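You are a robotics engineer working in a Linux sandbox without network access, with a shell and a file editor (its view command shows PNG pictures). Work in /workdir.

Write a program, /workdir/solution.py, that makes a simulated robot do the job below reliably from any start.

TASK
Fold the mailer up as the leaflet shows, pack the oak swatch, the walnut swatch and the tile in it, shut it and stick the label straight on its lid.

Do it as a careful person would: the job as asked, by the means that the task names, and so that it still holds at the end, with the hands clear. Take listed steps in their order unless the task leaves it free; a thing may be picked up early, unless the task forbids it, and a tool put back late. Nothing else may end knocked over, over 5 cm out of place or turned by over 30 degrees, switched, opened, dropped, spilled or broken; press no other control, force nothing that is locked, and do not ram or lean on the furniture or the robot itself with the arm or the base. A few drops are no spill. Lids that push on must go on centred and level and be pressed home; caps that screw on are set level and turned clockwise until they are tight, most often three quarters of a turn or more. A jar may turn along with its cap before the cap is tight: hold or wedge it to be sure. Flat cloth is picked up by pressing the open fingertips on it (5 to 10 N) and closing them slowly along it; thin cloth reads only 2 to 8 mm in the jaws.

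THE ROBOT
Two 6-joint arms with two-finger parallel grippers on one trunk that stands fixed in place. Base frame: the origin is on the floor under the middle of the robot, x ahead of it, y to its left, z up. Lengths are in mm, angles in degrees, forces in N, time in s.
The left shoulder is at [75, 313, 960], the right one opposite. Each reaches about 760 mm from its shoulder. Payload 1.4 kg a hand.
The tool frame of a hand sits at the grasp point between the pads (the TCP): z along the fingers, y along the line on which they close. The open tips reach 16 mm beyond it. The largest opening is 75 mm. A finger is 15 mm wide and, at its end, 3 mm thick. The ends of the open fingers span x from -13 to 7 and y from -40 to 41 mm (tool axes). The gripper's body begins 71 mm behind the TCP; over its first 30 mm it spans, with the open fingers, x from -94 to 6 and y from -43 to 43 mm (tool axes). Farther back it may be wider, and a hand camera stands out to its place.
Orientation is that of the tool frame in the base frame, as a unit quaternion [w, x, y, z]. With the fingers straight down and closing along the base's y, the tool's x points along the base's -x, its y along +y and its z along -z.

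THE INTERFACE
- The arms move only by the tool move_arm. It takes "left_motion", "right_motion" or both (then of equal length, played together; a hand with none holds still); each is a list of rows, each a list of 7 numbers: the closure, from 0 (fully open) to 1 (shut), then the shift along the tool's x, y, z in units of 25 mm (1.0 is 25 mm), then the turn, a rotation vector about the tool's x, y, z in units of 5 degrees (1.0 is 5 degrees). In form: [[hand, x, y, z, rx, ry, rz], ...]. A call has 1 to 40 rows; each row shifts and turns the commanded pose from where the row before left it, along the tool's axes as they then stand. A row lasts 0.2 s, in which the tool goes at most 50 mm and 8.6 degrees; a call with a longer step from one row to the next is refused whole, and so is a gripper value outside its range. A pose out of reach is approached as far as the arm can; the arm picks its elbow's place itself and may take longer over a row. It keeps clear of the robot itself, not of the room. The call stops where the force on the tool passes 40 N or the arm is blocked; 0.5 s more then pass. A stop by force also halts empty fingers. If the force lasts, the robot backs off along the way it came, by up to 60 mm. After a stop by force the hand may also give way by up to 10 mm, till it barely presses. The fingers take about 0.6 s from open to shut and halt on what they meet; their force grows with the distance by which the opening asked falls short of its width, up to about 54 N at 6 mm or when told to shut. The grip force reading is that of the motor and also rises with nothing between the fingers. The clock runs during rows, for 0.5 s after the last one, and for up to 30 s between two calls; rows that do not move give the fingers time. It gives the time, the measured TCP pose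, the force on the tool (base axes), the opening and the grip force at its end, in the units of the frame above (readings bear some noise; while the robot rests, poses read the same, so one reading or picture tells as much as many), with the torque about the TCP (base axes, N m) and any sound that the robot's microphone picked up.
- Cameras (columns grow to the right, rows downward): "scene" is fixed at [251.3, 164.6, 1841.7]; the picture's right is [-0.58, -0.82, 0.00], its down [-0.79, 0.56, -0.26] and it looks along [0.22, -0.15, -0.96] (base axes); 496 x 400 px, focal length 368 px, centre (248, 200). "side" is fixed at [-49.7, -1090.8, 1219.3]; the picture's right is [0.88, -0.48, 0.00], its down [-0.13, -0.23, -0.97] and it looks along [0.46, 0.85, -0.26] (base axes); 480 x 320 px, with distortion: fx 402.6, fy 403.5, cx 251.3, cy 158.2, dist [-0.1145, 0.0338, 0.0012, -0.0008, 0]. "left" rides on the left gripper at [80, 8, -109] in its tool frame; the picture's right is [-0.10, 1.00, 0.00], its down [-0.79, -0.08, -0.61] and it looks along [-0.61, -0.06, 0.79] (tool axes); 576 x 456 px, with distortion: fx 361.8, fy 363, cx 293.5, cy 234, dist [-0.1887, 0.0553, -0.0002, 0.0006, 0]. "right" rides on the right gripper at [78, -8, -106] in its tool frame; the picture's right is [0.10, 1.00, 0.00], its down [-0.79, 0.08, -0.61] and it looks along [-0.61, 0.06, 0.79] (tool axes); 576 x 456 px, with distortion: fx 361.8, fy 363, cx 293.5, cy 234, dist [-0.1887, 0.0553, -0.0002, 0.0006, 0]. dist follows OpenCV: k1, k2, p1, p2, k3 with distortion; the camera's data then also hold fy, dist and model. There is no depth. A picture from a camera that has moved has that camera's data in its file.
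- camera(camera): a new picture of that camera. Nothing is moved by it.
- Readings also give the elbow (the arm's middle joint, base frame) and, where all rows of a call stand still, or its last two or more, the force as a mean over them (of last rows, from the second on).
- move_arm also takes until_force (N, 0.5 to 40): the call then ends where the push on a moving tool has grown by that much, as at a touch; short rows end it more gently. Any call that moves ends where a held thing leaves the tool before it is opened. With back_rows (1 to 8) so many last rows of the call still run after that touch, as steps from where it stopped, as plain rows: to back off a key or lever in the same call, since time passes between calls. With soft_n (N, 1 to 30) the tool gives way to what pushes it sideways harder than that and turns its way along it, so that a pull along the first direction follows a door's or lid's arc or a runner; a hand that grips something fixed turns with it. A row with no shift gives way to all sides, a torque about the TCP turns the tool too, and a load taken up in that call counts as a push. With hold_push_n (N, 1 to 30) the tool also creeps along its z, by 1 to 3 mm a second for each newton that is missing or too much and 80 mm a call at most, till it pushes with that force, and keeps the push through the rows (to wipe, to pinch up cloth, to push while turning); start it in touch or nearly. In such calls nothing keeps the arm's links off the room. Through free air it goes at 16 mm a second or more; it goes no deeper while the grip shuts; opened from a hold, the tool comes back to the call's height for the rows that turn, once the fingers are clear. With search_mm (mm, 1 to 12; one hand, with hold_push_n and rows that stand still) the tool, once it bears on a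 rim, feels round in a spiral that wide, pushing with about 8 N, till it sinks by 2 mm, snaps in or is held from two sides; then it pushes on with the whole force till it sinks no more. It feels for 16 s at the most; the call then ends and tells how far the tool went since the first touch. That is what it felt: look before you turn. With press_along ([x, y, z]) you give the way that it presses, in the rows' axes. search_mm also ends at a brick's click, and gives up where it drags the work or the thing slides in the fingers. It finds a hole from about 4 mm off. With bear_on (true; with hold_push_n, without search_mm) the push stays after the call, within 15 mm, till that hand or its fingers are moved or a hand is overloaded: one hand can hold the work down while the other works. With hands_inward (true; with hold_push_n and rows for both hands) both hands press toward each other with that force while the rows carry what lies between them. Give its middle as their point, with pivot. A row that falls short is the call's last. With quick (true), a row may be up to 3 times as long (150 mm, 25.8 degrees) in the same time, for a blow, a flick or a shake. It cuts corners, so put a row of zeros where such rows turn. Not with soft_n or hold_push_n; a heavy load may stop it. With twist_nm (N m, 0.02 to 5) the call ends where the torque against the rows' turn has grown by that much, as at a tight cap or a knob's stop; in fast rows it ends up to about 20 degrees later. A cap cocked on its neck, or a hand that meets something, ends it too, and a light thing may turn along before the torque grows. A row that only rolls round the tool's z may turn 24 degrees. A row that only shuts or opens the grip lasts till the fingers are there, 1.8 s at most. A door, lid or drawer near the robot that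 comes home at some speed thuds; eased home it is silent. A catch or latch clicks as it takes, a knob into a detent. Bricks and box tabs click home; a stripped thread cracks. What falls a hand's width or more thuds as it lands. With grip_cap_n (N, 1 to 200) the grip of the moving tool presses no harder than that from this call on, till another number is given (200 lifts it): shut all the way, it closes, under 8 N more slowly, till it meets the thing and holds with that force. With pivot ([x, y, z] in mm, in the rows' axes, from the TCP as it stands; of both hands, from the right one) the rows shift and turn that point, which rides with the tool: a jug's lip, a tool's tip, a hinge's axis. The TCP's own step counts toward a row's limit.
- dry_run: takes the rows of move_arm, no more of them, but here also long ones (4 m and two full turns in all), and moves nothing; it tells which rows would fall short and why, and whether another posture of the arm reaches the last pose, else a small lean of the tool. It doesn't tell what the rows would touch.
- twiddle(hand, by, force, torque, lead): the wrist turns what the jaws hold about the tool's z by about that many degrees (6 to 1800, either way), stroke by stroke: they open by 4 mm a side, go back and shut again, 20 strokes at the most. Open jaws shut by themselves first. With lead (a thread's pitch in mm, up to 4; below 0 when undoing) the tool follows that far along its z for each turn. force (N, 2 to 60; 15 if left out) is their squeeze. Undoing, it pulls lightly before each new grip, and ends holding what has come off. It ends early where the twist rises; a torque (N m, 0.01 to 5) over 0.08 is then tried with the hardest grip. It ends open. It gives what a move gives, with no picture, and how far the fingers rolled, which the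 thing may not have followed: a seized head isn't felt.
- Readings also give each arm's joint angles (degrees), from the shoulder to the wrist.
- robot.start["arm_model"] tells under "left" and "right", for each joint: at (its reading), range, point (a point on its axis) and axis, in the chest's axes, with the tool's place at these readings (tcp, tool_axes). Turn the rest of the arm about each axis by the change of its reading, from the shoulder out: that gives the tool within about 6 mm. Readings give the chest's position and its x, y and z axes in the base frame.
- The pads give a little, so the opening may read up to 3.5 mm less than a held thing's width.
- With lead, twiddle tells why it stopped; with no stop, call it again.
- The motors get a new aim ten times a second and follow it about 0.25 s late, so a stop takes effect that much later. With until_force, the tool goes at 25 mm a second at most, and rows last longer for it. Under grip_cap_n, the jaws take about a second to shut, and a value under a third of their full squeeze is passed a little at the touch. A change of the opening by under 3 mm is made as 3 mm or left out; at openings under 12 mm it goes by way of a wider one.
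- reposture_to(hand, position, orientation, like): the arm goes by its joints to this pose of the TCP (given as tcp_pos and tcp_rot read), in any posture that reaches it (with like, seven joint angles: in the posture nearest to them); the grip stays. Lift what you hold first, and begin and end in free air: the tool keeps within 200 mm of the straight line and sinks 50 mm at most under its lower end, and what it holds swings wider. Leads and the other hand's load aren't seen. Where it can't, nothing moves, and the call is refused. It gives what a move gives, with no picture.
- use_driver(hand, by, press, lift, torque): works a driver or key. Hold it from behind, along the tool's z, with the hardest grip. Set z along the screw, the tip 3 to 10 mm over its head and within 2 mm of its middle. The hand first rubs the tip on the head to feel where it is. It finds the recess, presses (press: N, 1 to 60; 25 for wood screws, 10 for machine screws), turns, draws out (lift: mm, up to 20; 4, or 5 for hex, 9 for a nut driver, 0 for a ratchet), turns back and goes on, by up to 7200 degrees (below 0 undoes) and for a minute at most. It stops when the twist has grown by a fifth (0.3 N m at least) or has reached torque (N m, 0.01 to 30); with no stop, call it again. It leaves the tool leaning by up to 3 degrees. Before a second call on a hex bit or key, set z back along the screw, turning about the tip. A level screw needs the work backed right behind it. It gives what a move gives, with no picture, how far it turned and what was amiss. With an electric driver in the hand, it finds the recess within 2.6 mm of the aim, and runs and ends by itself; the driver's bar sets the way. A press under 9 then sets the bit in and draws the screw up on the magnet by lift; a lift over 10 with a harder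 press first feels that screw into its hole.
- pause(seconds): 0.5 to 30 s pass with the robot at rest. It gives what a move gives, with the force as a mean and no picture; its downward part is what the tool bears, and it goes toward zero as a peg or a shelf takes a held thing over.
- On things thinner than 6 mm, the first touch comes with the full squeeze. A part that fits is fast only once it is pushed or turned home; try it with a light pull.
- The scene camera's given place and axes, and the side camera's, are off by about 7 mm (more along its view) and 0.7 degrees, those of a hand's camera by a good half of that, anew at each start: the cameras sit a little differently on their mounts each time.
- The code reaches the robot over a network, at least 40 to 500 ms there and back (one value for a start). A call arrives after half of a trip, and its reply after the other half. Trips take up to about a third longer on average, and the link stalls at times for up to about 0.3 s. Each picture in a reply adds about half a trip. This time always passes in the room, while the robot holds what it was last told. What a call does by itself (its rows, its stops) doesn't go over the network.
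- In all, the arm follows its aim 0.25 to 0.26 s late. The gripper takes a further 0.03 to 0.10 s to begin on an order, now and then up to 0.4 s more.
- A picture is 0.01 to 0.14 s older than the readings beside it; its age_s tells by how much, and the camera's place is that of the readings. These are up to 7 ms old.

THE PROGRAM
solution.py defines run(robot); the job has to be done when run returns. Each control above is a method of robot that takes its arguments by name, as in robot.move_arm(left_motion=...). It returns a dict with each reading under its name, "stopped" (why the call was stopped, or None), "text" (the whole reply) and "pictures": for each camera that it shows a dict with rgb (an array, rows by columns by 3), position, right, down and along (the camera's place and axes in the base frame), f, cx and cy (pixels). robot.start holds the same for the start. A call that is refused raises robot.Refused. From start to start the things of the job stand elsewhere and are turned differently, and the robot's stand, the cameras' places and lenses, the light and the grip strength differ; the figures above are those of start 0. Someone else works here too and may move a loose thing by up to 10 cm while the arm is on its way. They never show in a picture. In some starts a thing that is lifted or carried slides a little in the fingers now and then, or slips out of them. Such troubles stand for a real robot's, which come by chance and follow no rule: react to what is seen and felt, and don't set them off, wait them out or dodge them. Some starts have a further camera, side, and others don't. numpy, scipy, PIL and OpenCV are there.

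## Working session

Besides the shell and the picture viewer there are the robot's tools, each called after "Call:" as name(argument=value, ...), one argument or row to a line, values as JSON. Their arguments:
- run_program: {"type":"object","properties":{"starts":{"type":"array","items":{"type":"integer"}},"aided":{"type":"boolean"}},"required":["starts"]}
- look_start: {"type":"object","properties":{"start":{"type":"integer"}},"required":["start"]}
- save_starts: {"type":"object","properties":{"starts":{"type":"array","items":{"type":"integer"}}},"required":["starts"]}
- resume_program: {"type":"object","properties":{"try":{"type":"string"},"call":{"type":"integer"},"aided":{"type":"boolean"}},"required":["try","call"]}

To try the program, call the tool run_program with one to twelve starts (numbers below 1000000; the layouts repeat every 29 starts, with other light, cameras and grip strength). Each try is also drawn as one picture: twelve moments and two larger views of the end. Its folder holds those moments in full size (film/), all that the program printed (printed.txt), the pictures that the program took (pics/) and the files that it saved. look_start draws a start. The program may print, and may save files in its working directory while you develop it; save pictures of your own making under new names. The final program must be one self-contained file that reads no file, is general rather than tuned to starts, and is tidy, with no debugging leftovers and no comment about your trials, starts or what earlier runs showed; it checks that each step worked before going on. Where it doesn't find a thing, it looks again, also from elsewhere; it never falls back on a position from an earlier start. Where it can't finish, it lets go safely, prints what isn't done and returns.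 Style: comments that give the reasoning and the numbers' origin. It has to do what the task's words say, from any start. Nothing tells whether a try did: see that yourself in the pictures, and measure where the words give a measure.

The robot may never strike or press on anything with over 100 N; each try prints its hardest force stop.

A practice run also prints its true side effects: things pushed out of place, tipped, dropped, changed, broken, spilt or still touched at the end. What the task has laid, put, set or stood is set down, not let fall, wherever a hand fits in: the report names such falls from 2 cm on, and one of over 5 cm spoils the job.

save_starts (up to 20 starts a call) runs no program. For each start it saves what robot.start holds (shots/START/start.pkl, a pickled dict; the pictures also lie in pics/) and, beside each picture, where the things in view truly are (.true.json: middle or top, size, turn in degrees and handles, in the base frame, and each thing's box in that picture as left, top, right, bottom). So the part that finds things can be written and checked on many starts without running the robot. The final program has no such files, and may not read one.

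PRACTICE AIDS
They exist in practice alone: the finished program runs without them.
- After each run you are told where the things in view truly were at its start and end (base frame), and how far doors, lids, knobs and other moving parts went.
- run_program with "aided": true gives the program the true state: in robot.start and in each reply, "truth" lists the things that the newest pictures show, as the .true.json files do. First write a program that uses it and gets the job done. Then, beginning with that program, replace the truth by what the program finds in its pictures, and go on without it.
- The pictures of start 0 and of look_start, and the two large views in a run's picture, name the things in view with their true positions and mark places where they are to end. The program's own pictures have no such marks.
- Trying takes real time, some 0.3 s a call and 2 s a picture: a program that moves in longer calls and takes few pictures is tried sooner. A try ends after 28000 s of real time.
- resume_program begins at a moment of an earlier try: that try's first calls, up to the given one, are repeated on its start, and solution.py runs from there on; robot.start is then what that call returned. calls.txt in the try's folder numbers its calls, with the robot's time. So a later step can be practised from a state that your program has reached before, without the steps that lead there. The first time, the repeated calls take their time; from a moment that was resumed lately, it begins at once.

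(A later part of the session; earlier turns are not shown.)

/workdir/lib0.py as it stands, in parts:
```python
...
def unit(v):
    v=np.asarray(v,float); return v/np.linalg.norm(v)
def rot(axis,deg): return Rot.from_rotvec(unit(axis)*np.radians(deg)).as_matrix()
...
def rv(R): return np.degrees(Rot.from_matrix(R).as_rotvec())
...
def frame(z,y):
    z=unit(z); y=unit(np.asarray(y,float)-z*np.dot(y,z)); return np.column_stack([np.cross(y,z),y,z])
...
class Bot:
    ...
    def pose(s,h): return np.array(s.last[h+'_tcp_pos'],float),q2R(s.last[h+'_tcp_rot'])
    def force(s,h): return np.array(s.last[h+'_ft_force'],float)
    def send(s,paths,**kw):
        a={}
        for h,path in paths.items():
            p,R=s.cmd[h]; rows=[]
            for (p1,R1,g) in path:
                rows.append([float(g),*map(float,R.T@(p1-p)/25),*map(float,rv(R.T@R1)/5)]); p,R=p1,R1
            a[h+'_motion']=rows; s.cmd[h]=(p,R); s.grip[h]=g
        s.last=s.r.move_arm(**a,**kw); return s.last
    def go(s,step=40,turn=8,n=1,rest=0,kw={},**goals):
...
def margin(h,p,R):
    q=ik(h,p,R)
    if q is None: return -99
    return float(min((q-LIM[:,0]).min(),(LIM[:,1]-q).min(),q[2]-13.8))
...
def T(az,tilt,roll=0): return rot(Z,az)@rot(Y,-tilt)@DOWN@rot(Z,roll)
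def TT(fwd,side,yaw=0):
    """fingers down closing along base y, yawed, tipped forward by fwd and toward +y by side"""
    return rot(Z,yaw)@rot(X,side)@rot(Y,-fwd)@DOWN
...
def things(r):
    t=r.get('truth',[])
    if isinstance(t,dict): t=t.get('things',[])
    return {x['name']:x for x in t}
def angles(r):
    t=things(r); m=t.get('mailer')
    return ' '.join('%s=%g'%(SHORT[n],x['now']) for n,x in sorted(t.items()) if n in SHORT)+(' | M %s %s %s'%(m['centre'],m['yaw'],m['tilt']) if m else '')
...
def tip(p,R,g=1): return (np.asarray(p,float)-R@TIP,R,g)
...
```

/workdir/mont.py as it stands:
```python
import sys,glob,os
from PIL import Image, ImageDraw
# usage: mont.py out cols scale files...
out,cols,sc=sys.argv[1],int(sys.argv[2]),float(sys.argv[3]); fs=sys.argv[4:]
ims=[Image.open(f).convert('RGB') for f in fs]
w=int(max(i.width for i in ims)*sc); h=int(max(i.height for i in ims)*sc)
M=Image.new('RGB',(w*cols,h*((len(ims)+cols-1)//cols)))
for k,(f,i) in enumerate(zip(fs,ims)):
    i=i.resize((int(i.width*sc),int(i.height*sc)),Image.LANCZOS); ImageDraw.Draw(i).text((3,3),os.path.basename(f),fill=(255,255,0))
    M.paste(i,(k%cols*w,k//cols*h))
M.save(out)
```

```bash
cd /workdir; d=$(ls -d runs/* | tail -1); cut -c1-260 $d/printed.txt | head -32; ls $d/pics/*.png $d/film
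```

```text
49.524885505977096 52.396532692550494
z30 l t 6.9 tip [437.7  37.7 774.9] err [1.1 0.7 4.9] rerr [-0.2 -0.2  0.1] F [0.4 0.1 0.4] op 0.0   B=-0 F=-0 LBe=0 LFe=-0 Li=0 Lo=-0 Lt=0 RFe=-0 Ri=0 Ro=-0 | M [438.0, -3.0, 741.0] -88.0 0
z20 l t 8.1 tip [436.8  38.4 764.5] err [0.2 1.4 4.5] rerr [-0.2 -0.2  0.1] F [-0.3  0.6  0.4] op 0.0   B=-0 F=-0 LBe=0 LFe=-0 Li=0 Lo=-0 Lt=0 RFe=-0 Ri=0 Ro=-0 | M [438.0, -3.0, 741.0] -88.0 0
z10 l t 9.3 tip [436.8  38.4 754.2] err [0.2 1.4 4.2] rerr [-0.1 -0.2  0.2] F [-0.1  0.1  0.2] op 0.0   B=-0 F=-0 LBe=0 LFe=-0 Li=0 Lo=-0 Lt=0 RFe=-0 Ri=0 Ro=-0 | M [438.0, -3.0, 741.0] -88.0 0
z5 l t 10.5 tip [437.1  38.  748.5] err [0.5 1.  3.5] rerr [-0.1 -0.2  0.1] F [-0.1  0.7  1.2] op 0.0   B=-0 F=-0 LBe=0 LFe=-0 Li=0 Lo=-0 Lt=0 RFe=-0 Ri=0 Ro=-0 | M [438.0, -3.0, 741.0] -88.0 0
z0 l t 11.7 tip [437.7  37.6 743.9] err [1.1 0.6 3.9] rerr [-0.2 -0.2  0.1] F [ 0.9 -0.1  0.4] op 0.0   B=-0 F=-0 LBe=0 LFe=-0 Li=0 Lo=-0 Lt=0 RFe=-0 Ri=0 Ro=-0 | M [438.0, -3.0, 741.0] -88.0 0
z-5 l t 12.9 tip [437.6  37.5 743.4] err [1.  0.5 8.4] rerr [-0.2 -0.2  0.1] F [-1.4  0.5  1.7] op 0.0   B=0 F=0 LBe=0 LFe=0 Li=-0 Lo=0 Lt=-0 RFe=0 Ri=-0 Ro=0 | M [438.0, -3.0, 741.0] -88.0 0
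z-10 l t 14.1 tip [437.7  37.6 743.3] err [ 1.1  0.6 13.3] rerr [-0.2 -0.2  0.1] F [-1.7  1.5  5.4] op 0.0   B=0 F=0 LBe=0 LFe=0 Li=-0 Lo=0 Lt=-0 RFe=0 Ri=-0 Ro=0 | M [438.0, -3.0, 741.0] -88.0 0
z-15 l t 15.3 tip [437.6  37.6 743.2] err [ 1.   0.6 18.2] rerr [-0.1 -0.3  0.1] F [-1.3  1.2  6.5] op 0.0   B=0 F=0 LBe=0 LFe=0 Li=-0 Lo=0 Lt=-0 RFe=0 Ri=-0 Ro=0 | M [438.0, -3.0, 741.0] -88.0 0
z-20 l t 16.5 tip [437.6  37.5 743. ] err [ 1.   0.5 23. ] rerr [-0.1 -0.3  0.1] F [-2.4  2.6  8.8] op 0.0   B=0 F=0 LBe=0 LFe=0 Li=-0 Lo=0 Lt=-0 RFe=0 Ri=-0 Ro=0 | M [438.0, -3.0, 741.0] -88.0 0
z20 r t 19.0 tip [ 447.2 -248.1  762.5] err [ 0.7 -0.2  2.5] rerr [-0.2 -0.1  0.1] F [-0.3  0.1  0.2] op 0.0   B=0 F=0 LBe=0 LFe=0 Li=-0 Lo=0 Lt=-0 Ri=-0 Ro=0 Rt=-0 | M [438.0, -3.0, 741.0] -88.0 0
z10 r t 20.2 tip [ 447.4 -248.2  752.3] err [ 0.9 -0.3  2.3] rerr [-0.2 -0.1  0.1] F [0.3 0.2 0.4] op 0.0   B=0 F=0 LBe=0 LFe=0 Li=-0 Lo=0 Lt=-0 Ri=-0 Ro=0 Rt=-0 | M [438.0, -3.0, 741.0] -88.0 0
z5 r t 21.4 tip [ 447.3 -248.2  747.9] err [ 0.8 -0.3  2.9] rerr [-0.2 -0.1  0.1] F [-0.5  0.3  0.4] op 0.0   B=0 F=0 LBe=0 LFe=0 Li=-0 Lo=0 Lt=-0 Ri=-0 Ro=0 Rt=-0 | M [438.0, -3.0, 741.0] -88.0 0
z0 r t 22.6 tip [ 447.4 -248.5  745.5] err [ 0.9 -0.6  5.5] rerr [-0.1 -0.2  0.2] F [-1.5 -0.8  2.5] op 0.0   B=0 F=0 LBe=0 LFe=0 Li=-0 Lo=0 Lt=-0 Ri=-0 Ro=0 Rt=-0 | M [438.0, -3.0, 741.0] -88.0 0
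z-5 r t 23.8 tip [ 447.3 -248.3  745.3] err [ 0.8 -0.5 10.3] rerr [ 0.  -0.   0.1] F [-2.1 -0.7  5.1] op 0.0   B=0 F=0 LBe=0 LFe=0 Li=-0 Lo=0 Lt=-0 Ri=-0 Ro=0 Rt=-0 | M [438.0, -3.0, 741.0] -88.0 0
z-10 r t 25.0 tip [ 447.3 -247.8  745.2] err [ 0.8  0.1 15.2] rerr [ 0.5  0.  -0. ] F [-2.6 -1.   7.6] op 0.0   B=0 F=0 LBe=0 LFe=0 Li=-0 Lo=0 Lt=-0 Ri=-0 Ro=0 Rt=-0 | M [438.0, -3.0, 741.0] -88.0 0
u235 z-5 r t 26.3 tip [ 447.1 -246.9  745.3] err [ 0.9 -9.  10.3] rerr [ 0.3  0.3 -1.1] F [ 0.  -6.   5.1] op 0.0   B=0 F=0 LBe=0 LFe=0 Li=-0 Lo=0 Lt=-0 Ri=-0 Ro=0 Rt=-0 | M [438.0, -3.0, 741.0] -88.0 0
u225 z-5 r t 27.6 tip [ 447.8 -244.7  744.9] err [  1.9 -16.9   9.9] rerr [-1.3  0.4 -1.5] F [-0.3 -8.1  7.6] op 0.0   B=0 F=0 LBe=0 LFe=0 Li=-0 Lo=0 Lt=-0 Ri=-0 Ro=0 Rt=-0 | M [438.0, -3.0, 741.0] -88.0 0
u215 z-5 r t 29.0 tip [ 452.9 -230.9  745.1] err [  7.4 -13.   10.1] rerr [-2.1 -1.  -0.8] F [ 0.4 -5.9  6.9] op 0.0   B=0 F=0 LBe=0 LFe=0 Lo=0 Lt=-0 RBe=0 Ri=-0 Ro=0 Rt=-0 | M [438.0, -3.0, 741.0] -88.0 0
u210 z-3 r t 30.3 tip [ 453.1 -226.3  745.2] err [  7.7 -13.4   8.2] rerr [-2.2 -1.  -0.7] F [ 0.3 -4.6  6.1] op 0.0   B=0 F=0 LBe=0 LFe=0 Lo=0 Lt=-0 RBe=0 Ri=0 Ro=0 Rt=-0 | M [438.0, -2.0, 741.0] -88.0 0
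u210 z3 r t 31.6 tip [ 453.1 -226.3  745.5] err [  7.7 -13.4   2.5] rerr [-2.2 -1.  -0.7] F [ 2.5 -4.2  2.4] op 0.0   B=0 F=0 LBe=0 LFe=0 Lo=0 Lt=-0 RBe=0 Ri=0 Ro=0 Rt=-0 | M [438.0, -2.0, 741.0] -88.0 0
u210 z10 r t 33.0 tip [ 451.5 -226.1  745.8] err [  6.2 -13.2  -4.2] rerr [-2.2 -0.7 -0.7] F [ 3.2 -4.5 -0.5] op 0.0   B=0 F=0 LBe=0 LFe=0 Lo=0 Lt=-0 RBe=0 Ri=0 Ro=0 Rt=-0 | M [438.0, -2.0, 741.0] -88.0 0
u205 z20 r t 34.3 tip [ 447.8 -210.7  756.5] err [ 2.6 -2.8 -3.5] rerr [-1.3 -0.3  0.2] F [ 1.9  0.6 -0.8] op 0.0   B=0 F=0 LBe=0 LFe=0 Lo=0 Lt=-0 RFe=0 Ri=0 Ro=0 Rt=0 | M [438.0, -2.0, 741.0] -88.0 0
u195 z30 r t 35.6 tip [ 445.3 -200.9  765.8] err [ 0.5 -3.  -4.2] rerr [-0.9  0.   0.1] F [ 2.1 -0.6 -0.6] op 0.0   B=0 F=0 LBe=0 LFe=0 Lo=0 Lt=-0 RFe=0 Ri=0 Ro=0 Rt=0 | M [438.0, -2.0, 741.0] -88.0 0
u180 z45 r t 37.0 tip [ 445.4 -182.3  782.9] err [ 1.2  0.6 -2.1] rerr [-0.3 -0.2  0.2] F [1.6 1.2 0. ] op 0.0   B=0 F=0 LBe=0 LFe=0 Lo=0 Lt=-0 RFe=0 Ri=0 Ro=0 Rt=0 | M [438.0, -2.0, 741.0] -88.0 0
B=0 F=0 LBe=0 LFe=0 Li=-0 Lo=0 Lt=-0 Ri=0 Ro=0 Rt=0 | M [438.0, -2.0, 741.0] -88.0 0
away r t 38.8 tip [ 448.4 -262.6  790.1] err [1.4 0.3 0.1] rerr [-0.5  0.  -0. ] F [-2.6 -0.2  0.9] op 0.0   B=0 F=0 LBe=0 LFe=0 Li=-0 Lo=0 Lt=-0 Ri=0 Ro=0 Rt=0 | M [438.0, -2.0, 741.0] -88.0 0
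t: 38.8
left_tcp_pos: [432.8, 40.4, 758.2]
left_tcp_rot: [0.087, 0.257, 0.962, -0.023]
left_ft_force: [-2.4, 0.8, 9.0]
left_mean force: [-2.65, 2.28, 8.87]
runs/004_start0/pics/000_left.png
runs/004_start0/pics/000_right.png
runs/004_start0/pics/000_scene.png
runs/004_start0/pics/000_side.png
runs/004_start0/pics/004_left.png
runs/004_start0/pics/017_right.png
runs/004_start0/pics/025_right.png
runs/004_start0/pics/027_right.png
runs/004_start0/pics/030_right.png
runs/004_start0/pics/032_right.png
runs/004_start0/pics/034_right.png
runs/004_start0/pics/036_right.png
runs/004_start0/pics/039_right.png
runs/004_start0/pics/041_right.png
runs/004_start0/pics/043_right.png
runs/004_start0/pics/045_right.png
runs/004_start0/pics/046_side.png
runs/004_start0/pics/049_right.png

runs/004_start0/film:
00_0s.png
01_5s.png
02_5s.png
03_11s.png
04_16s.png
05_23s.png
06_23s.png
07_28s.png
08_33s.png
09_39s.png
10_39s.png
11_39s.png
```

```bash
cd /workdir/runs/004_start0/pics; python3 ../../../mont.py ../../../v/a.png 3 0.9 004_left.png 025_right.png 032_right.png 034_right.png 039_right.png 041_right.png; python3 -c "
from PIL import Image
print(Image.open('../film.png').size, Image.open('../film/08_33s.png').size)"
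```

```text
(1280, 1000) (640, 400)
```

View /workdir/v/a.png

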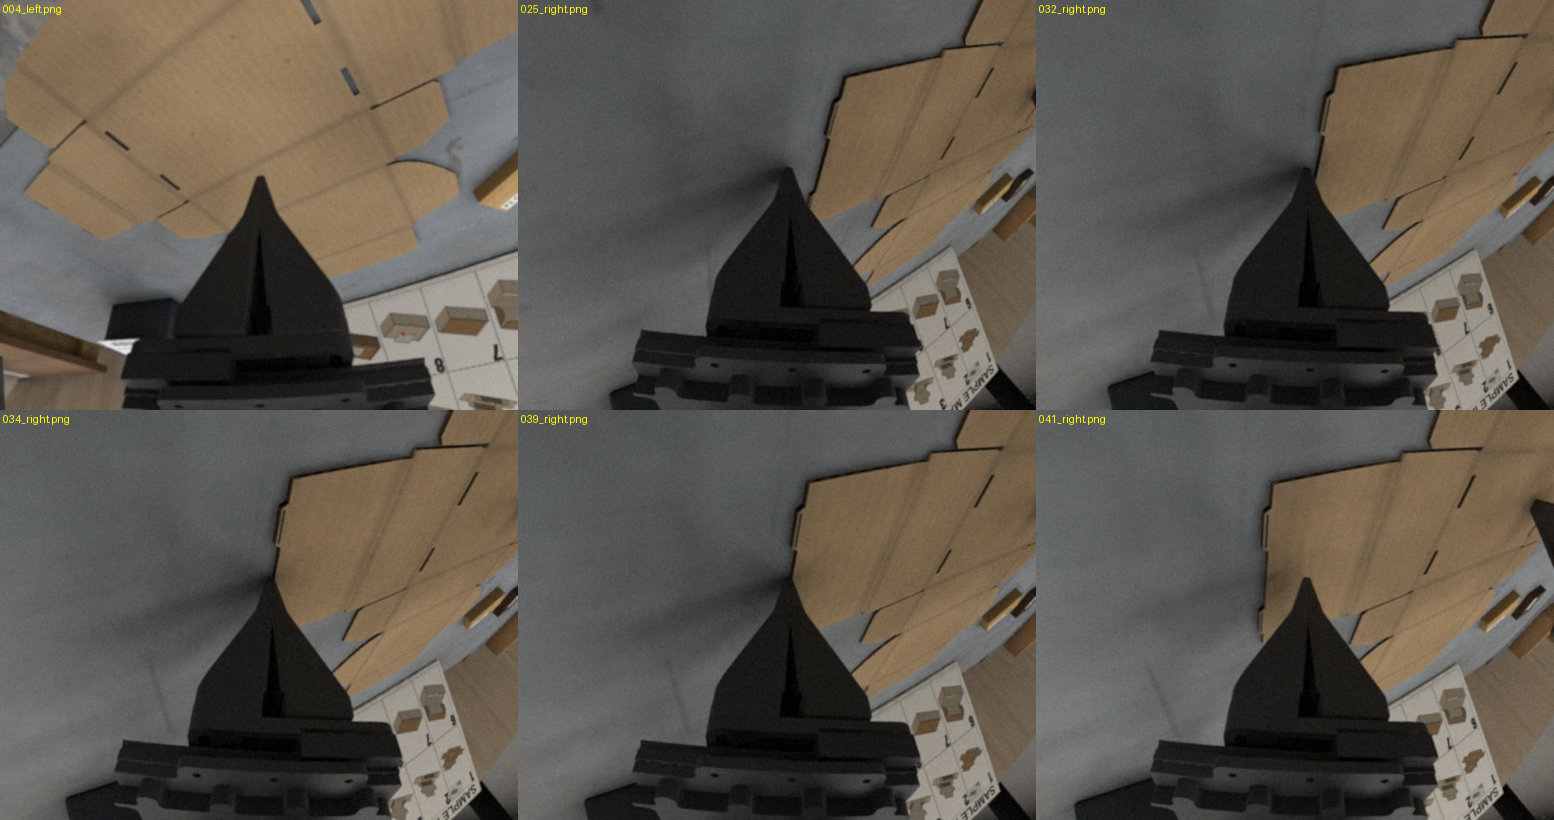

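View /workdir/runs/004_start0/film.png

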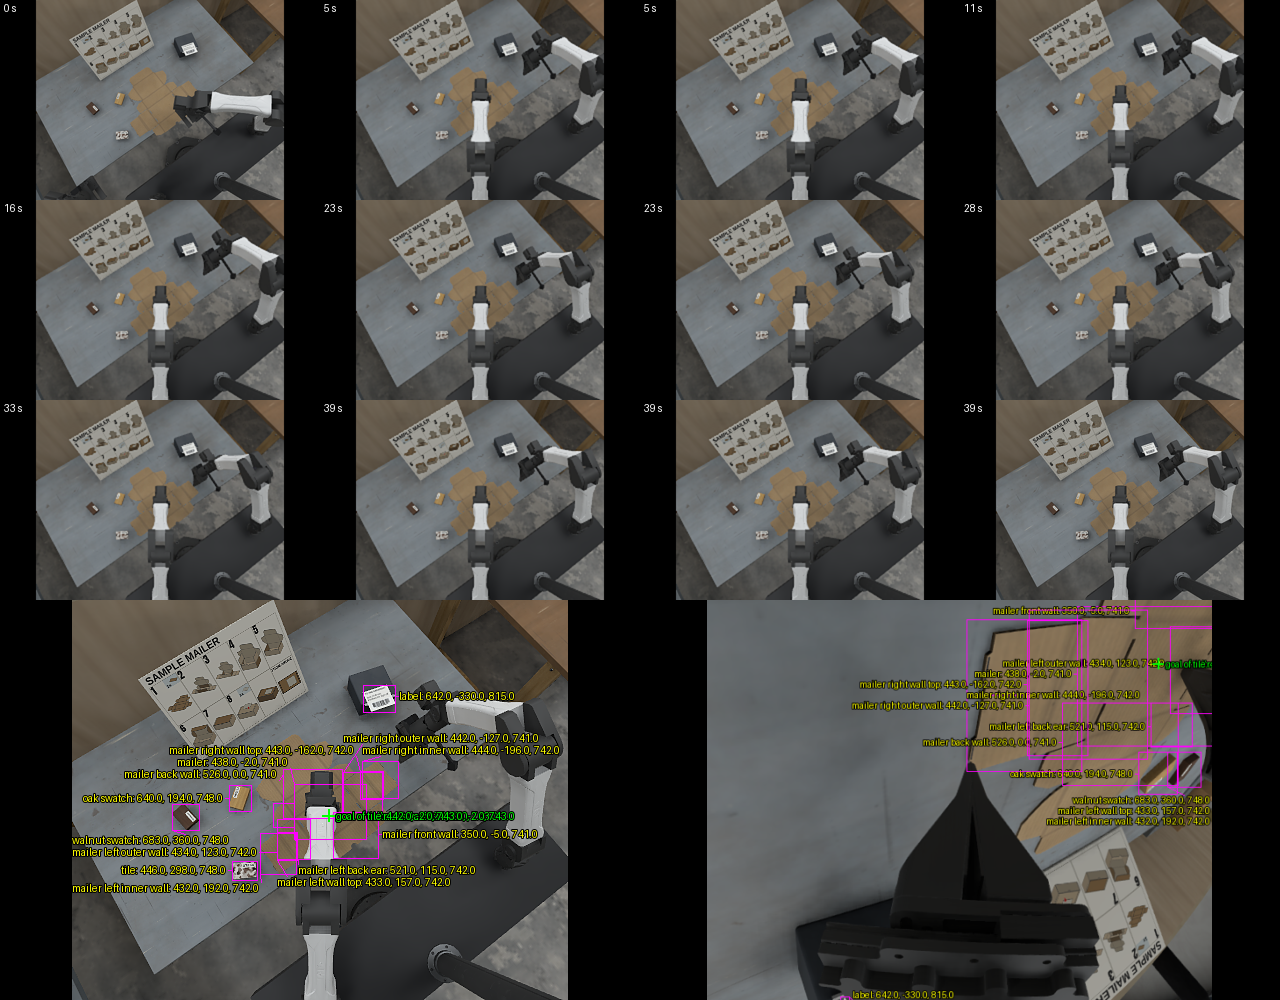

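```bash
cd /workdir; cat >> lib0.py <<'EOF'
LOG=[]
def log(*a):
    LOG.append(' '.join(str(x) for x in a)); open('log.txt','w').write('\n'.join(LOG)+'\n')
def show2(b,h,off,tag=''):
    p,R=b.pose(h); c,C=b.cmd[h]
    log(tag,h[0],'tip',p+R@off,'err',p+R@off-c-C@off,'F',b.force(h),'op',b.last[h+'_opening'],b.last['stopped'] or '',b.last.get('sound',''),angles(b.last))
def scoop(d,a,sgn,lean=0):
    """y = sgn*d ; returns R and the low finger's inner tip in tool axes"""
    d=unit(d); R=frame(-Z*np.cos(np.radians(a))+d*np.sin(np.radians(a)),sgn*d)@rot(Y,-lean)
    return R,np.array([-3,-sgn*37.5,16])
EOF
cat > e3.py <<'EOF'
def run(robot):
    b=Bot(robot)
    m=things(robot.start)['mailer']; o=np.array(m['centre']); o[2]=740; M=rot(Z,m['yaw'])
    W=lambda u,v,z: o+M@[u,v,z]
    RL=T(-50,25); RR,off=scoop(-M[:,0],15,1)
    at=lambda u,v,z,g=0:(W(u,v,z)-RR@off,RR,g)
    b.go(right=at(260,0,150))
    b.go(left=tip(W(-70,30,100),RL)); b.go(left=tip(W(-70,30,20),RL)); b.go(left=tip(W(-70,30,-20),RL),step=10)
    b.go(right=at(238,-5,30))
    for u,z in ((238,5),(238,-3),(222,-2),(212,-2),(212,4),(212,10),(210,16),(205,25),(195,40),(180,60),(160,80)):
        b.go(right=at(u,-5,z),rest=2,step=5); robot.camera(camera='right'); show2(b,'right',off,'u%d z%d'%(u,z))
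    b.go(right=at(260,0,80),rest=2); show2(b,'right',off,'away')
    b.go(right=at(260,0,150),rest=2)
    RR,off=scoop(M[:,1],25,-1)
    log(margin('right',*at(50,-130,-10)[:2]),margin('right',*at(50,-20,30)[:2]))
    b.go(right=at(50,-140,150)); b.go(right=at(50,-140,-15)); b.go(right=at(50,-105,-15),step=10); robot.camera(camera='right')
    arc=lambda a,r=48: at(50,-56.5-r*np.cos(np.radians(a)),1.5+r*np.sin(np.radians(a)))
    a0=0
    for top in (20,45,70,90,110,130,150,170):
        for a in range(a0,top+1,10): b.go(right=arc(min(a,top)))
        b.go(right=arc(top),rest=2); r=robot.camera(camera='right'); show2(b,'right',off,'top%d'%top); log(angles(r))
        a0=max(0,top-70)
        for a in range(top,a0-1,-20): b.go(right=arc(a))
        b.go(right=arc(a0),rest=2); r=robot.camera(camera='right'); log('  back',angles(r))
    for i in range(3):
        r=robot.pause(seconds=10); log(angles(r))
    robot.camera(camera='side')
EOF
cat lib0.py e3.py > solution.py
cat > last.sh <<'EOF'
#!/bin/bash
ls -d /workdir/runs/* | sort | tail -1
EOF
chmod +x last.sh
```

```text
(no output)
```

Call:
run_program(
  starts=[0],
  aided=true,
)

```text
start 0: the program ran to its end; ended at 167 s after 164 calls; force stops 0; side effects: fs box is still touched; picture: runs/005_start0/film.png
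truly, at the start (base frame, mm): mailer middle [438.0, -3.0, 741.0], turned -88.0 degrees; oak swatch middle [640.0, 194.0, 748.0], turned 129.0 degrees; mailer inside top [442.0, -2.0, 743.0], turned -88.0 degrees; walnut swatch middle [683.0, 360.0, 748.0], turned 10.0 degrees; tile middle [446.0, 298.0, 748.0], turned 61.0 degrees; label middle [642.0, -330.0, 815.0], turned -105.0 degrees; mailer front wall middle [350.0, -5.0, 741.0], turned to -0.0 degrees (shut 90.0, open 0.0); mailer right front ear middle [355.0, -120.0, 741.0], turned to -0.0 degrees (shut 90.0, open 0.0); mailer left front ear middle [348.0, 110.0, 741.0], turned to -0.0 degrees (shut 90.0, open 0.0); mailer right outer wall middle [442.0, -127.0, 741.0], turned to -0.0 degrees (shut 90.0, open 0.0); mailer right wall top middle [443.0, -162.0, 741.0], turned to 0.0 degrees (shut 90.0, open 0.0); mailer right inner wall middle [444.0, -197.0, 741.0], turned to 0.0 degrees (shut 90.0, open 0.0); mailer left outer wall middle [434.0, 122.0, 741.0], turned to -0.0 degrees (shut 90.0, open 0.0); mailer back wall middle [526.0, 0.0, 741.0], turned to -0.0 degrees (shut 90.0, open 0.0); mailer right back ear middle [528.0, -115.0, 741.0], turned to 0.0 degrees (shut 90.0, open 0.0); mailer left wall top middle [433.0, 157.0, 741.0], turned to 0.0 degrees (shut 90.0, open 0.0)
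truly, at the end (base frame, mm): mailer middle [449.0, -8.0, 741.0], turned -86.0 degrees; oak swatch middle [640.0, 194.0, 748.0], turned 129.0 degrees; mailer inside top [453.0, -8.0, 743.0], turned -86.0 degrees; walnut swatch middle [683.0, 360.0, 748.0], turned 10.0 degrees; tile middle [446.0, 298.0, 748.0], turned 61.0 degrees; label middle [642.0, -330.0, 815.0], turned -105.0 degrees; mailer left outer wall middle [441.0, 116.0, 742.0], turned to 0.0 degrees (shut 90.0, open 0.0); mailer left back ear middle [528.0, 112.0, 742.0], turned to 0.0 degrees (shut 90.0, open 0.0); mailer left wall top middle [438.0, 151.0, 742.0], turned to -0.0 degrees (shut 90.0, open 0.0); mailer back wall middle [537.0, -2.0, 741.0], turned to 0.0 degrees (shut 90.0, open 0.0); mailer left front ear middle [355.0, 101.0, 742.0], turned to 0.0 degrees (shut 90.0, open 0.0); mailer left inner wall middle [436.0, 185.0, 742.0], turned to -0.0 degrees (shut 90.0, open 0.0); mailer front wall middle [362.0, -14.0, 742.0], turned to 0.9 degrees (shut 90.0, open 0.0); mailer right front ear middle [370.0, -129.0, 742.0], turned to -0.0 degrees (shut 90.0, open 0.0); mailer left lid wing middle [616.0, 109.0, 742.0], turned to 0.0 degrees (shut 90.0, open 0.0); mailer right outer wall middle [458.0, -133.0, 742.0], turned to -0.0 degrees (shut 90.0, open 0.0)
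truly, parts that move: mailer front wall turns from 90 (shut) to 0 (open) degrees: -0 at the start, -0 to 2.3 on the way, 0.9 at the end; mailer right front ear turns from 90 (shut) to 0 (open) degrees: -0 at the start, -0 to -0 on the way, -0 at the end; mailer left front ear turns from 90 (shut) to 0 (open) degrees: -0 at the start, -0 to -0 on the way, 0 at the end; mailer right outer wall turns from 90 (shut) to 0 (open) degrees: -0 at the start, -0 to 8.9 on the way, -0 at the end; mailer right wall top turns from 90 (shut) to 0 (open) degrees: 0 at the start, 0 to 21.3 on the way, 11.5 at the end; mailer right inner wall turns from 90 (shut) to 0 (open) degrees: 0 at the start, -1.6 to 14.9 on the way, -1.6 at the end; mailer left outer wall turns from 90 (shut) to 0 (open) degrees: -0 at the start, -0 to -0 on the way, 0 at the end; mailer back wall turns from 90 (shut) to 0 (open) degrees: -0 at the start, -0 to -0 on the way, 0 at the end
```

```bash
cd /workdir; d=$(./last.sh); sed -e 's/ [A-Za-z]*=-\?0\b//g' $d/log.txt | cut -c1-200; ls $d/pics/*.png | xargs -n1 basename | tr '\n' ' '
```

```text
u238 z5 r tip [ 443.  -241.8  746.4] err [ 1.7 -0.8  1.4] F [0.6 0.6 0.5] op 75.0   | M [441.0, -4.0, 741.0] -88.0 0
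u238 z-3 r tip [ 442.8 -241.3  741. ] err [ 1.5 -0.3  4. ] F [0.7 0.4 3.3] op 75.0   | M [441.0, -5.0, 741.0] -88.0 0
u222 z-2 r tip [ 440.  -228.2  741. ] err [-0.8 -3.2  3. ] F [-1.6  0.   0.6] op 75.0   | M [441.0, -5.0, 741.0] -88.0 0
u212 z-2 r tip [ 439.7 -226.3  740.9] err [ -0.7 -11.3   2.9] F [-0.7 -3.7  1.8] op 75.0   | M [441.0, -5.0, 741.0] -88.0 0
u212 z4 r tip [ 439.6 -226.6  742. ] err [ -0.8 -11.6  -2. ] F [-1.2 -2.3  0.8] op 75.0  .3 | M [441.0, -5.0, 741.0] -88.0 0
u212 z10 r tip [ 439.6 -226.5  744.2] err [ -0.8 -11.4  -5.8] F [ 0.1 -2.2 -0.5] op 75.0   Ro=1.2.1 | M [441.0, -5.0, 741.0] -88.0 0
u210 z16 r tip [ 439.5 -225.8  750.6] err [ -0.8 -12.7  -5.4] F [ 0.6 -3.6 -1.4] op 75.0   Ri=1.2 Ro=2.7 Rt=1.4 | M [441.0, -5.0, 741.0] -88.0 0
u205 z25 r tip [ 439.5 -224.7  759. ] err [ -0.7 -16.7  -6. ] F [-0.1 -3.3 -0.7] op 75.0   Ri=3.1 Ro=4.6 Rt=3.4 | M [441.0, -5.0, 741.0] -88.0 0
u195 z40 r tip [ 439.2 -220.2  774.3] err [ -0.6 -22.2  -5.7] F [ 0.5 -4.5  0. ] op 75.0   Ri=8.6 Ro=6.1 Rt=9 | M [441.0, -5.0, 741.0] -88.0 0
u180 z60 r tip [ 438.7 -206.5  797.1] err [ -0.6 -23.5  -2.9] F [ 0.1 -5.1  0.7] op 75.0   Ri=14.9 Ro=8.9 Rt=21.3 | M [441.0, -4.0, 741.0] -89.0 0
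u160 z80 r tip [ 438.3 -167.4  816.7] err [-0.3 -4.3 -3.3] F [-1.2 -0.7 -0.5] op 75.0   Ri=-1.6 Rt=11.4 | M [441.0, -4.0, 741.0] -89.0 0
away r tip [ 449.4 -264.9  818.5] err [ 2.4 -2.  -1.5] F [ 3.6  0.4 -0.9] op 75.0   Ri=-1.6 Rt=11.4 | M [441.0, -5.0, 741.0] -89.0 0
54.78114806742316 65.15657765740042
top20 r tip [337.3 -58.6 755.6] err [-0.9 -2.1 -2.3] F [-0.7 -0.3 -1.9] op 75.0   F=1.2 Rt=11.4 | M [448.0, -7.0, 741.0] -86.0 0
B=0 F=1.2 Rt=11.4 | M [448.0, -7.0, 741.0] -86.0 0
  back F=1.2 Rt=11.4 | M [448.0, -7.0, 741.0] -86.0 0
top45 r tip [347.9 -57.2 772.1] err [-1.4 -1.1 -3.4] F [ 0.5  0.  -1.3] op 75.0   F=1.2 Rt=11.4 | M [448.0, -7.0, 741.0] -86.0 0
B=0 F=1.2 Rt=11.4 | M [448.0, -7.0, 741.0] -86.0 0
  back F=1.2 Rt=11.4 | M [448.0, -7.0, 741.0] -86.0 0
top70 r tip [367.6 -55.5 787. ] err [ 0.7 -0.   0.4] F [-1.3 -0.9 -0.4] op 75.0   F=1.2 Rt=11.4 | M [448.0, -7.0, 741.0] -86.0 0
B=0 F=1.2 Rt=11.4 | M [448.0, -7.0, 741.0] -86.0 0
  back F=1 Rt=11.4 | M [448.0, -7.0, 741.0] -86.0 0
top90 r tip [383.5 -54.9 791.1] err [0.2 0.  1.6] F [-1.  -1.2  0.7] op 75.0   F=1 Rt=11.4 | M [448.0, -7.0, 741.0] -86.0 0
B=0 F=1 Rt=11.4 | M [448.0, -7.0, 741.0] -86.0 0
  back F=1 Rt=11.4 | M [448.0, -8.0, 741.0] -86.0 0
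top110 r tip [386.1 -57.2 791. ] err [-13.5  -2.8   4.4] F [-1.2 -1.2  1.1] op 75.0   F=1 Rt=11.4 | M [448.0, -8.0, 741.0] -86.0 0
B=0 F=1 Rt=11.4 | M [448.0, -8.0, 741.0] -86.0 0
  back F=1 | M [448.0, -8.0, 741.0] -86.0 0
top130 r tip [388.2 -56.1 790.4] err [-25.9  -2.2  12.1] F [-2.3 -1.2 -0.1] op 75.0  .9 Rt=11.5 | M [448.0, -8.0, 741.0] -86.0 0
B=0.9 Rt=11.5 | M [448.0, -8.0, 741.0] -86.0 0
  back.9 | M [449.0, -8.0, 741.0] -86.0 0
top150 r tip [386.7 -57.  790.9] err [-38.2  -3.6  25.4] F [-2.4 -1.  -0.5] op 75.0  .9 Rt=11.5 | M [449.0, -8.0, 741.0] -86.0 0
B=0.9 Rt=11.5 | M [449.0, -8.0, 741.0] -86.0 0
  back.9 | M [449.0, -8.0, 741.0] -86.0 0
top170 r tip [387.2 -56.8 789.5] err [-43.3  -3.5  39.7] F [-2.2 -1.   0.2] op 75.0  .9 Rt=11.5 | M [449.0, -8.0, 741.0] -86.0 0
B=0.9 Rt=11.5 | M [449.0, -8.0, 741.0] -86.0 0
  back.9 | M [449.0, -8.0, 741.0] -86.0 0
B=0.9 | M [449.0, -8.0, 741.0] -86.0 0
B=0.9 | M [449.0, -8.0, 741.0] -86.0 0
B=0.9 | M [449.0, -8.0, 741.0] -86.0 0
000_left.png 000_right.png 000_scene.png 000_side.png 009_right.png 011_right.png 013_right.png 016_right.png 018_right.png 020_right.png 022_right.png 025_right.png 027_right.png 029_right.png 032_right.png 039_right.png 045_right.png 049_right.png 057_right.png 063_right.png 075_right.png 081_right.png 095_right.png 102_right.png 116_right.png 122_right.png 136_right.png 143_right.png 156_right.png 163_right.png 176_right.png 183_right.png 190_side.png 
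```

```bash
cd /workdir; cat > e4.py <<'EOF'
def run(robot):
    b=Bot(robot)
    m=things(robot.start)['mailer']; o=np.array(m['centre']); o[2]=740; M=rot(Z,m['yaw'])
    W=lambda u,v,z: o+M@[u,v,z]
    RL=TT(15,-35); RR,off=scoop(-M[:,0],25,1)
    at=lambda u,v,z,g=0:(W(u,v,z)-RR@off,RR,g)
    b.go(right=at(260,0,150))
    b.go(left=tip(W(-75,0,100),RL)); b.go(left=tip(W(-75,0,20),RL)); b.go(left=tip(W(-75,0,-20),RL),step=10)
    b.go(right=at(238,-5,30))
    for u,z in ((238,-3),(212,-2),(212,16),(205,30),(195,40),(180,45),(165,45),(150,40)):
        b.go(right=at(u,-5,z),rest=2,step=5); show2(b,'right',off,'u%d z%d'%(u,z))
    robot.camera(camera='right');robot.camera(camera='side')
    b.go(right=at(230,-5,40),rest=2,step=10); show2(b,'right',off,'away')
    for u,z in ((150,40),(135,35),(120,25),(110,15)):
        b.go(right=at(u,-5,z),rest=2,step=8); show2(b,'right',off,'u%d z%d'%(u,z))
    robot.camera(camera='right');robot.camera(camera='side')
    b.go(right=at(150,-5,50),step=10)
    b.go(right=at(230,-5,50),rest=2,step=10); show2(b,'right',off,'away')
    robot.camera(camera='right');robot.camera(camera='side')
    for i in range(2):
        r=robot.pause(seconds=10); log(angles(r))
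    r=robot.dry_run(right_motion=[[0,0,10,0,0,0,0]]); log(r['text'])
EOF
cat lib0.py e4.py > solution.py
cat > lg.sh <<'EOF'
#!/bin/bash
d=$(/workdir/last.sh); sed -E -e 's/ [A-Za-z]+=-?0( |$)/ /g;s/ [A-Za-z]+=-?0( |$)/ /g' $d/log.txt | cut -c1-${1:-200}; ls $d/pics/*.png | xargs -n1 basename | tr '\n' ' '; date
EOF
chmod +x lg.sh
```

```text
(no output)
```

Call:
run_program(
  starts=[0],
  aided=true,
)

```text
start 0: the program ran to its end; ended at 61 s after 29 calls; force stops 0; side effects: fs box is still touched; picture: runs/006_start0/film.png
truly, at the start (base frame, mm): mailer middle [438.0, -3.0, 741.0], turned -88.0 degrees; oak swatch middle [640.0, 194.0, 748.0], turned 129.0 degrees; mailer inside top [442.0, -2.0, 743.0], turned -88.0 degrees; walnut swatch middle [683.0, 360.0, 748.0], turned 10.0 degrees; tile middle [446.0, 298.0, 748.0], turned 61.0 degrees; label middle [642.0, -330.0, 815.0], turned -105.0 degrees; mailer front wall middle [350.0, -5.0, 741.0], turned to -0.0 degrees (shut 90.0, open 0.0); mailer right front ear middle [355.0, -120.0, 741.0], turned to -0.0 degrees (shut 90.0, open 0.0); mailer left front ear middle [348.0, 110.0, 741.0], turned to -0.0 degrees (shut 90.0, open 0.0); mailer right outer wall middle [442.0, -127.0, 741.0], turned to -0.0 degrees (shut 90.0, open 0.0); mailer right wall top middle [443.0, -162.0, 741.0], turned to 0.0 degrees (shut 90.0, open 0.0); mailer right inner wall middle [444.0, -197.0, 741.0], turned to 0.0 degrees (shut 90.0, open 0.0); mailer left outer wall middle [434.0, 122.0, 741.0], turned to -0.0 degrees (shut 90.0, open 0.0); mailer back wall middle [526.0, 0.0, 741.0], turned to -0.0 degrees (shut 90.0, open 0.0); mailer right back ear middle [528.0, -115.0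, 741.0], turned to 0.0 degrees (shut 90.0, open 0.0); mailer left wall top middle [433.0, 157.0, 741.0], turned to 0.0 degrees (shut 90.0, open 0.0)
truly, at the end (base frame, mm): mailer middle [442.0, -9.0, 741.0], turned -88.0 degrees; oak swatch middle [640.0, 194.0, 748.0], turned 129.0 degrees; mailer inside top [446.0, -8.0, 743.0], turned -88.0 degrees; walnut swatch middle [683.0, 360.0, 748.0], turned 10.0 degrees; tile middle [446.0, 298.0, 748.0], turned 61.0 degrees; label middle [642.0, -330.0, 815.0], turned -105.0 degrees; mailer left outer wall middle [439.0, 116.0, 741.0], turned to 0.0 degrees (shut 90.0, open 0.0); mailer right inner wall middle [448.0, -203.0, 742.0], turned to 0.5 degrees (shut 90.0, open 0.0); mailer left wall top middle [438.0, 151.0, 742.0], turned to -0.0 degrees (shut 90.0, open 0.0); mailer right wall top middle [447.0, -168.0, 742.0], turned to 0.4 degrees (shut 90.0, open 0.0); mailer left front ear middle [352.0, 104.0, 742.0], turned to 0.0 degrees (shut 90.0, open 0.0); mailer left back ear middle [526.0, 109.0, 742.0], turned to 0.0 degrees (shut 90.0, open 0.0); mailer right outer wall middle [446.0, -134.0, 742.0], turned to 0.0 degrees (shut 90.0, open 0.0); mailer left inner wall middle [437.0, 185.0, 742.0], turned to -0.0 degrees (shut 90.0, open 0.0); mailer front wall middle [355.0, -11.0, 742.0], turned to 0.0 degrees (shut 90.0, open 0.0); mailer back wall middle [531.0, -6.0, 741.0], turned to 0.0 degrees (shut 90.0, open 0.0)
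truly, parts that move: mailer front wall turns from 90 (shut) to 0 (open) degrees: -0 at the start, -0 to -0 on the way, 0 at the end; mailer right front ear turns from 90 (shut) to 0 (open) degrees: -0 at the start, -0 to -0 on the way, -0 at the end; mailer left front ear turns from 90 (shut) to 0 (open) degrees: -0 at the start, -0 to -0 on the way, 0 at the end; mailer right outer wall turns from 90 (shut) to 0 (open) degrees: -0 at the start, -0 to 2.1 on the way, 0 at the end; mailer right wall top turns from 90 (shut) to 0 (open) degrees: 0 at the start, 0 to 0.8 on the way, 0.4 at the end; mailer right inner wall turns from 90 (shut) to 0 (open) degrees: 0 at the start, 0 to 0.6 on the way, 0.5 at the end; mailer left outer wall turns from 90 (shut) to 0 (open) degrees: -0 at the start, -0 to -0 on the way, 0 at the end; mailer back wall turns from 90 (shut) to 0 (open) degrees: -0 at the start, -0 to -0 on the way, 0 at the end
```

```bash
cd /workdir; ./lg.sh 400
```

```text
u238 z-3 r tip [ 442.7 -242.7  742.9] err [ 1.4 -1.6  5.9] F [-1.2 -0.4  3.2] op 74.9   Li=0 Ri=0 | M [442.0, -9.0, 741.0] -88.0 0
u212 z-2 r tip [ 442.4 -240.5  742.3] err [  2.  -25.4   4.3] F [ 0.6 -6.2  6.1] op 75.0   Li=0 Ri=0 | M [442.0, -9.0, 741.0] -88.0 0
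u212 z16 r tip [ 439.9 -229.8  749.2] err [ -0.5 -14.7  -6.8] F [ 0.2 -2.8 -0.6] op 75.0   Li=-0 Ri=0.6 Ro=2.1 Rt=0.8 | M [442.0, -8.0, 741.0] -88.0 0
u205 z30 r tip [ 438.3 -212.   765.4] err [-1.9 -3.9 -4.6] F [ 0.6 -0.6 -0.6] op 75.0   Li=-0 Ri=0.6 Rt=0.4 | M [442.0, -8.0, 741.0] -88.0 0
u195 z40 r tip [ 439.2 -201.3  775.2] err [-0.6 -3.2 -4.8] F [ 2.4  0.2 -1. ] op 75.0   Li=-0 Ri=0.6 Rt=0.4 | M [442.0, -8.0, 741.0] -88.0 0
u180 z45 r tip [ 438.3 -184.5  780.5] err [-1.  -1.4 -4.5] F [-5.9 -0.8  0.4] op 75.0   Li=-0 Ri=0.6 Rt=0.4 | M [442.0, -8.0, 741.0] -88.0 0
u165 z45 r tip [ 435.9 -171.4  781.9] err [-2.9 -3.3 -3.1] F [-0.1  0.   0.3] op 75.0   Li=-0 Ri=0.6 Rt=0.4 | M [442.0, -8.0, 741.0] -88.0 0
u150 z40 r tip [ 437.8 -155.8  781.6] err [-0.4 -2.7  1.6] F [-1.6 -0.1 -0.4] op 75.0   Li=-0 Ri=0.6 Rt=0.4 | M [442.0, -8.0, 741.0] -88.0 0
away r tip [ 441.3 -234.   777. ] err [ 0.3 -1.  -3. ] F [ 1.4  0.  -0.3] op 75.0   LFe=0 Ri=0.6 Rt=0.4 | M [442.0, -8.0, 741.0] -88.0 0
u150 z40 r tip [ 438.2 -154.   782.6] err [-0.  -0.9  2.6] F [-1.8 -0.7  0. ] op 75.0   Li=-0 Ri=0.6 Rt=0.4 | M [442.0, -8.0, 741.0] -88.0 0
u135 z35 r tip [ 436.2 -139.6  776.9] err [-1.6 -1.5  1.9] F [-1.1 -1.2  0. ] op 75.0   Li=-0 Ri=0.6 Rt=0.4 | M [442.0, -8.0, 741.0] -88.0 0
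u120 z25 r tip [ 436.1 -125.   766.4] err [-1.1 -1.9  1.4] F [-1.1 -0.2  0.4] op 75.0   Li=-0 RFe=-0 Rt=0.4 | M [442.0, -8.0, 741.0] -88.0 0
u110 z15 r tip [ 435.6 -115.   757. ] err [-1.2 -1.9  2. ] F [-2.  -0.3  0.8] op 75.0   Li=-0 RFe=-0 Rt=0.4 | M [442.0, -8.0, 741.0] -88.0 0
away r tip [ 440.7 -235.2  786.6] err [-0.3 -2.2 -3.4] F [1.7 0.4 0.3] op 75.0   LFe=0 Ri=0.6 Rt=0.4 | M [442.0, -8.0, 741.0] -88.0 0
B=0 Li=-0 Ri=0.6 Rt=0.4 | M [442.0, -9.0, 741.0] -88.0 0
B=0 Li=-0 Ri=0.5 Rt=0.4 | M [442.0, -9.0, 741.0] -88.0 0
every row is in reach
000_left.png 000_right.png 000_scene.png 000_side.png 018_right.png 019_side.png 026_right.png 027_side.png 031_right.png 032_side.png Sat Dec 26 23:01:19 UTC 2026
```

```bash
cd /workdir; cat >> lib0.py <<'EOF'
def path(b,h,pts,step=6,rest=0,**kw):
    rows=[]; p,R=b.cmd[h]
    for (p1,R1,g) in pts:
        w=rv(R.T@R1); n=max(1,int(np.ceil(np.linalg.norm(p1-p)/step)),int(np.ceil(np.linalg.norm(w)/8)))
        rows+=[(p+(p1-p)*k/n,R@Rot.from_rotvec(np.radians(w)*k/n).as_matrix(),g) for k in range(1,n+1)]; p,R=p1,R1
    rows+=[rows[-1]]*rest
    for i in range(0,len(rows),40): b.send({h:rows[i:i+40]},**kw)
    return b.last
sind=lambda a:np.sin(np.radians(a)); cosd=lambda a:np.cos(np.radians(a))
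EOF
cat > e4.py <<'EOF'
def run(robot):
    b=Bot(robot)
    m=things(robot.start)['mailer']; o=np.array(m['centre']); o[2]=740; M=rot(Z,m['yaw'])
    W=lambda u,v,z: o+M@[u,v,z]
    RL=T(-40,15); RR,off=scoop(-M[:,0],10,1)
    def at(u,v,z,a=10,g=0):
        RR,off=scoop(-M[:,0],a,1); return (W(u,v,z)-RR@off,RR,g)
    b.go(right=at(260,0,150))
    b.go(left=tip(W(-80,0,100),RL)); b.go(left=tip(W(-80,0,20),RL)); b.go(left=tip(W(-80,0,-20),RL),step=10)
    b.go(right=at(238,-5,30))
    for u,z in ((238,-2),(212,-1)):
        b.go(right=at(u,-5,z),rest=2,step=5); show2(b,'right',off,'u%d z%d'%(u,z))
    arc=lambda a,r=50: at(160+r*cosd(a),-5,r*sind(a),min(10+a*.5,45))
    for a in (15,30,45,60,75,90,110,130,150):
        path(b,'right',[arc(a-7),arc(a)],rest=2); show2(b,'right',off,'a%d'%a)
        if a in (45,90,150): robot.camera(camera='right')
    robot.camera(camera='side')
    path(b,'right',[arc(a,55) for a in range(150,20,-15)],rest=2,step=10); show2(b,'right',off,'away')
    robot.camera(camera='right');robot.camera(camera='side')
    for i in range(2):
        r=robot.pause(seconds=10); log(angles(r))
EOF
cat lib0.py e4.py > solution.py
```

```text
(no output)
```

Call:
run_program(
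  starts=[0],
  aided=true,
)

```text
start 0: the program ran to its end; ended at 55 s after 25 calls; force stops 0; side effects: fs box is still touched; picture: runs/007_start0/film.png
truly, at the start (base frame, mm): mailer middle [438.0, -3.0, 741.0], turned -88.0 degrees; oak swatch middle [640.0, 194.0, 748.0], turned 129.0 degrees; mailer inside top [442.0, -2.0, 743.0], turned -88.0 degrees; walnut swatch middle [683.0, 360.0, 748.0], turned 10.0 degrees; tile middle [446.0, 298.0, 748.0], turned 61.0 degrees; label middle [642.0, -330.0, 815.0], turned -105.0 degrees; mailer front wall middle [350.0, -5.0, 741.0], turned to -0.0 degrees (shut 90.0, open 0.0); mailer right front ear middle [355.0, -120.0, 741.0], turned to -0.0 degrees (shut 90.0, open 0.0); mailer left front ear middle [348.0, 110.0, 741.0], turned to -0.0 degrees (shut 90.0, open 0.0); mailer right outer wall middle [442.0, -127.0, 741.0], turned to -0.0 degrees (shut 90.0, open 0.0); mailer right wall top middle [443.0, -162.0, 741.0], turned to 0.0 degrees (shut 90.0, open 0.0); mailer right inner wall middle [444.0, -197.0, 741.0], turned to 0.0 degrees (shut 90.0, open 0.0); mailer left outer wall middle [434.0, 122.0, 741.0], turned to -0.0 degrees (shut 90.0, open 0.0); mailer back wall middle [526.0, 0.0, 741.0], turned to -0.0 degrees (shut 90.0, open 0.0); mailer right back ear middle [528.0, -115.0, 741.0], turned to 0.0 degrees (shut 90.0, open 0.0); mailer left wall top middle [433.0, 157.0, 741.0], turned to 0.0 degrees (shut 90.0, open 0.0)
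truly, at the end (base frame, mm): mailer middle [439.0, -3.0, 741.0], turned -88.0 degrees; oak swatch middle [640.0, 194.0, 748.0], turned 129.0 degrees; mailer inside top [443.0, -3.0, 743.0], turned -88.0 degrees; walnut swatch middle [683.0, 360.0, 748.0], turned 10.0 degrees; tile middle [446.0, 298.0, 748.0], turned 61.0 degrees; label middle [642.0, -330.0, 815.0], turned -105.0 degrees; mailer left outer wall middle [435.0, 122.0, 741.0], turned to 0.0 degrees (shut 90.0, open 0.0); mailer right inner wall middle [445.0, -197.0, 742.0], turned to -0.2 degrees (shut 90.0, open 0.0); mailer right wall top middle [444.0, -163.0, 742.0], turned to -0.3 degrees (shut 90.0, open 0.0); mailer right outer wall middle [443.0, -128.0, 742.0], turned to 0.3 degrees (shut 90.0, open 0.0); mailer left wall top middle [434.0, 157.0, 742.0], turned to -0.0 degrees (shut 90.0, open 0.0); mailer left front ear middle [348.0, 109.0, 742.0], turned to 0.0 degrees (shut 90.0, open 0.0); mailer left back ear middle [522.0, 115.0, 742.0], turned to 0.0 degrees (shut 90.0, open 0.0); mailer front wall middle [351.0, -6.0, 742.0], turned to 0.0 degrees (shut 90.0, open 0.0); mailer right front ear middle [356.0, -120.0, 742.0], turned to -0.0 degrees (shut 90.0, open 0.0); mailer left inner wall middle [433.0, 191.0, 742.0], turned to -0.0 degrees (shut 90.0, open 0.0)
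truly, parts that move: mailer front wall turns from 90 (shut) to 0 (open) degrees: -0 at the start, -0 to -0 on the way, 0 at the end; mailer right front ear turns from 90 (shut) to 0 (open) degrees: -0 at the start, -0 to -0 on the way, -0 at the end; mailer left front ear turns from 90 (shut) to 0 (open) degrees: -0 at the start, -0 to -0 on the way, 0 at the end; mailer right outer wall turns from 90 (shut) to 0 (open) degrees: -0 at the start, -0 to 4.9 on the way, 0.3 at the end; mailer right wall top turns from 90 (shut) to 0 (open) degrees: 0 at the start, -0.3 to 5.8 on the way, -0.3 at the end; mailer right inner wall turns from 90 (shut) to 0 (open) degrees: 0 at the start, -0.2 to 5.4 on the way, -0.2 at the end; mailer left outer wall turns from 90 (shut) to 0 (open) degrees: -0 at the start, -0 to -0 on the way, 0 at the end; mailer back wall turns from 90 (shut) to 0 (open) degrees: -0 at the start, -0 to -0 on the way, 0 at the end
```

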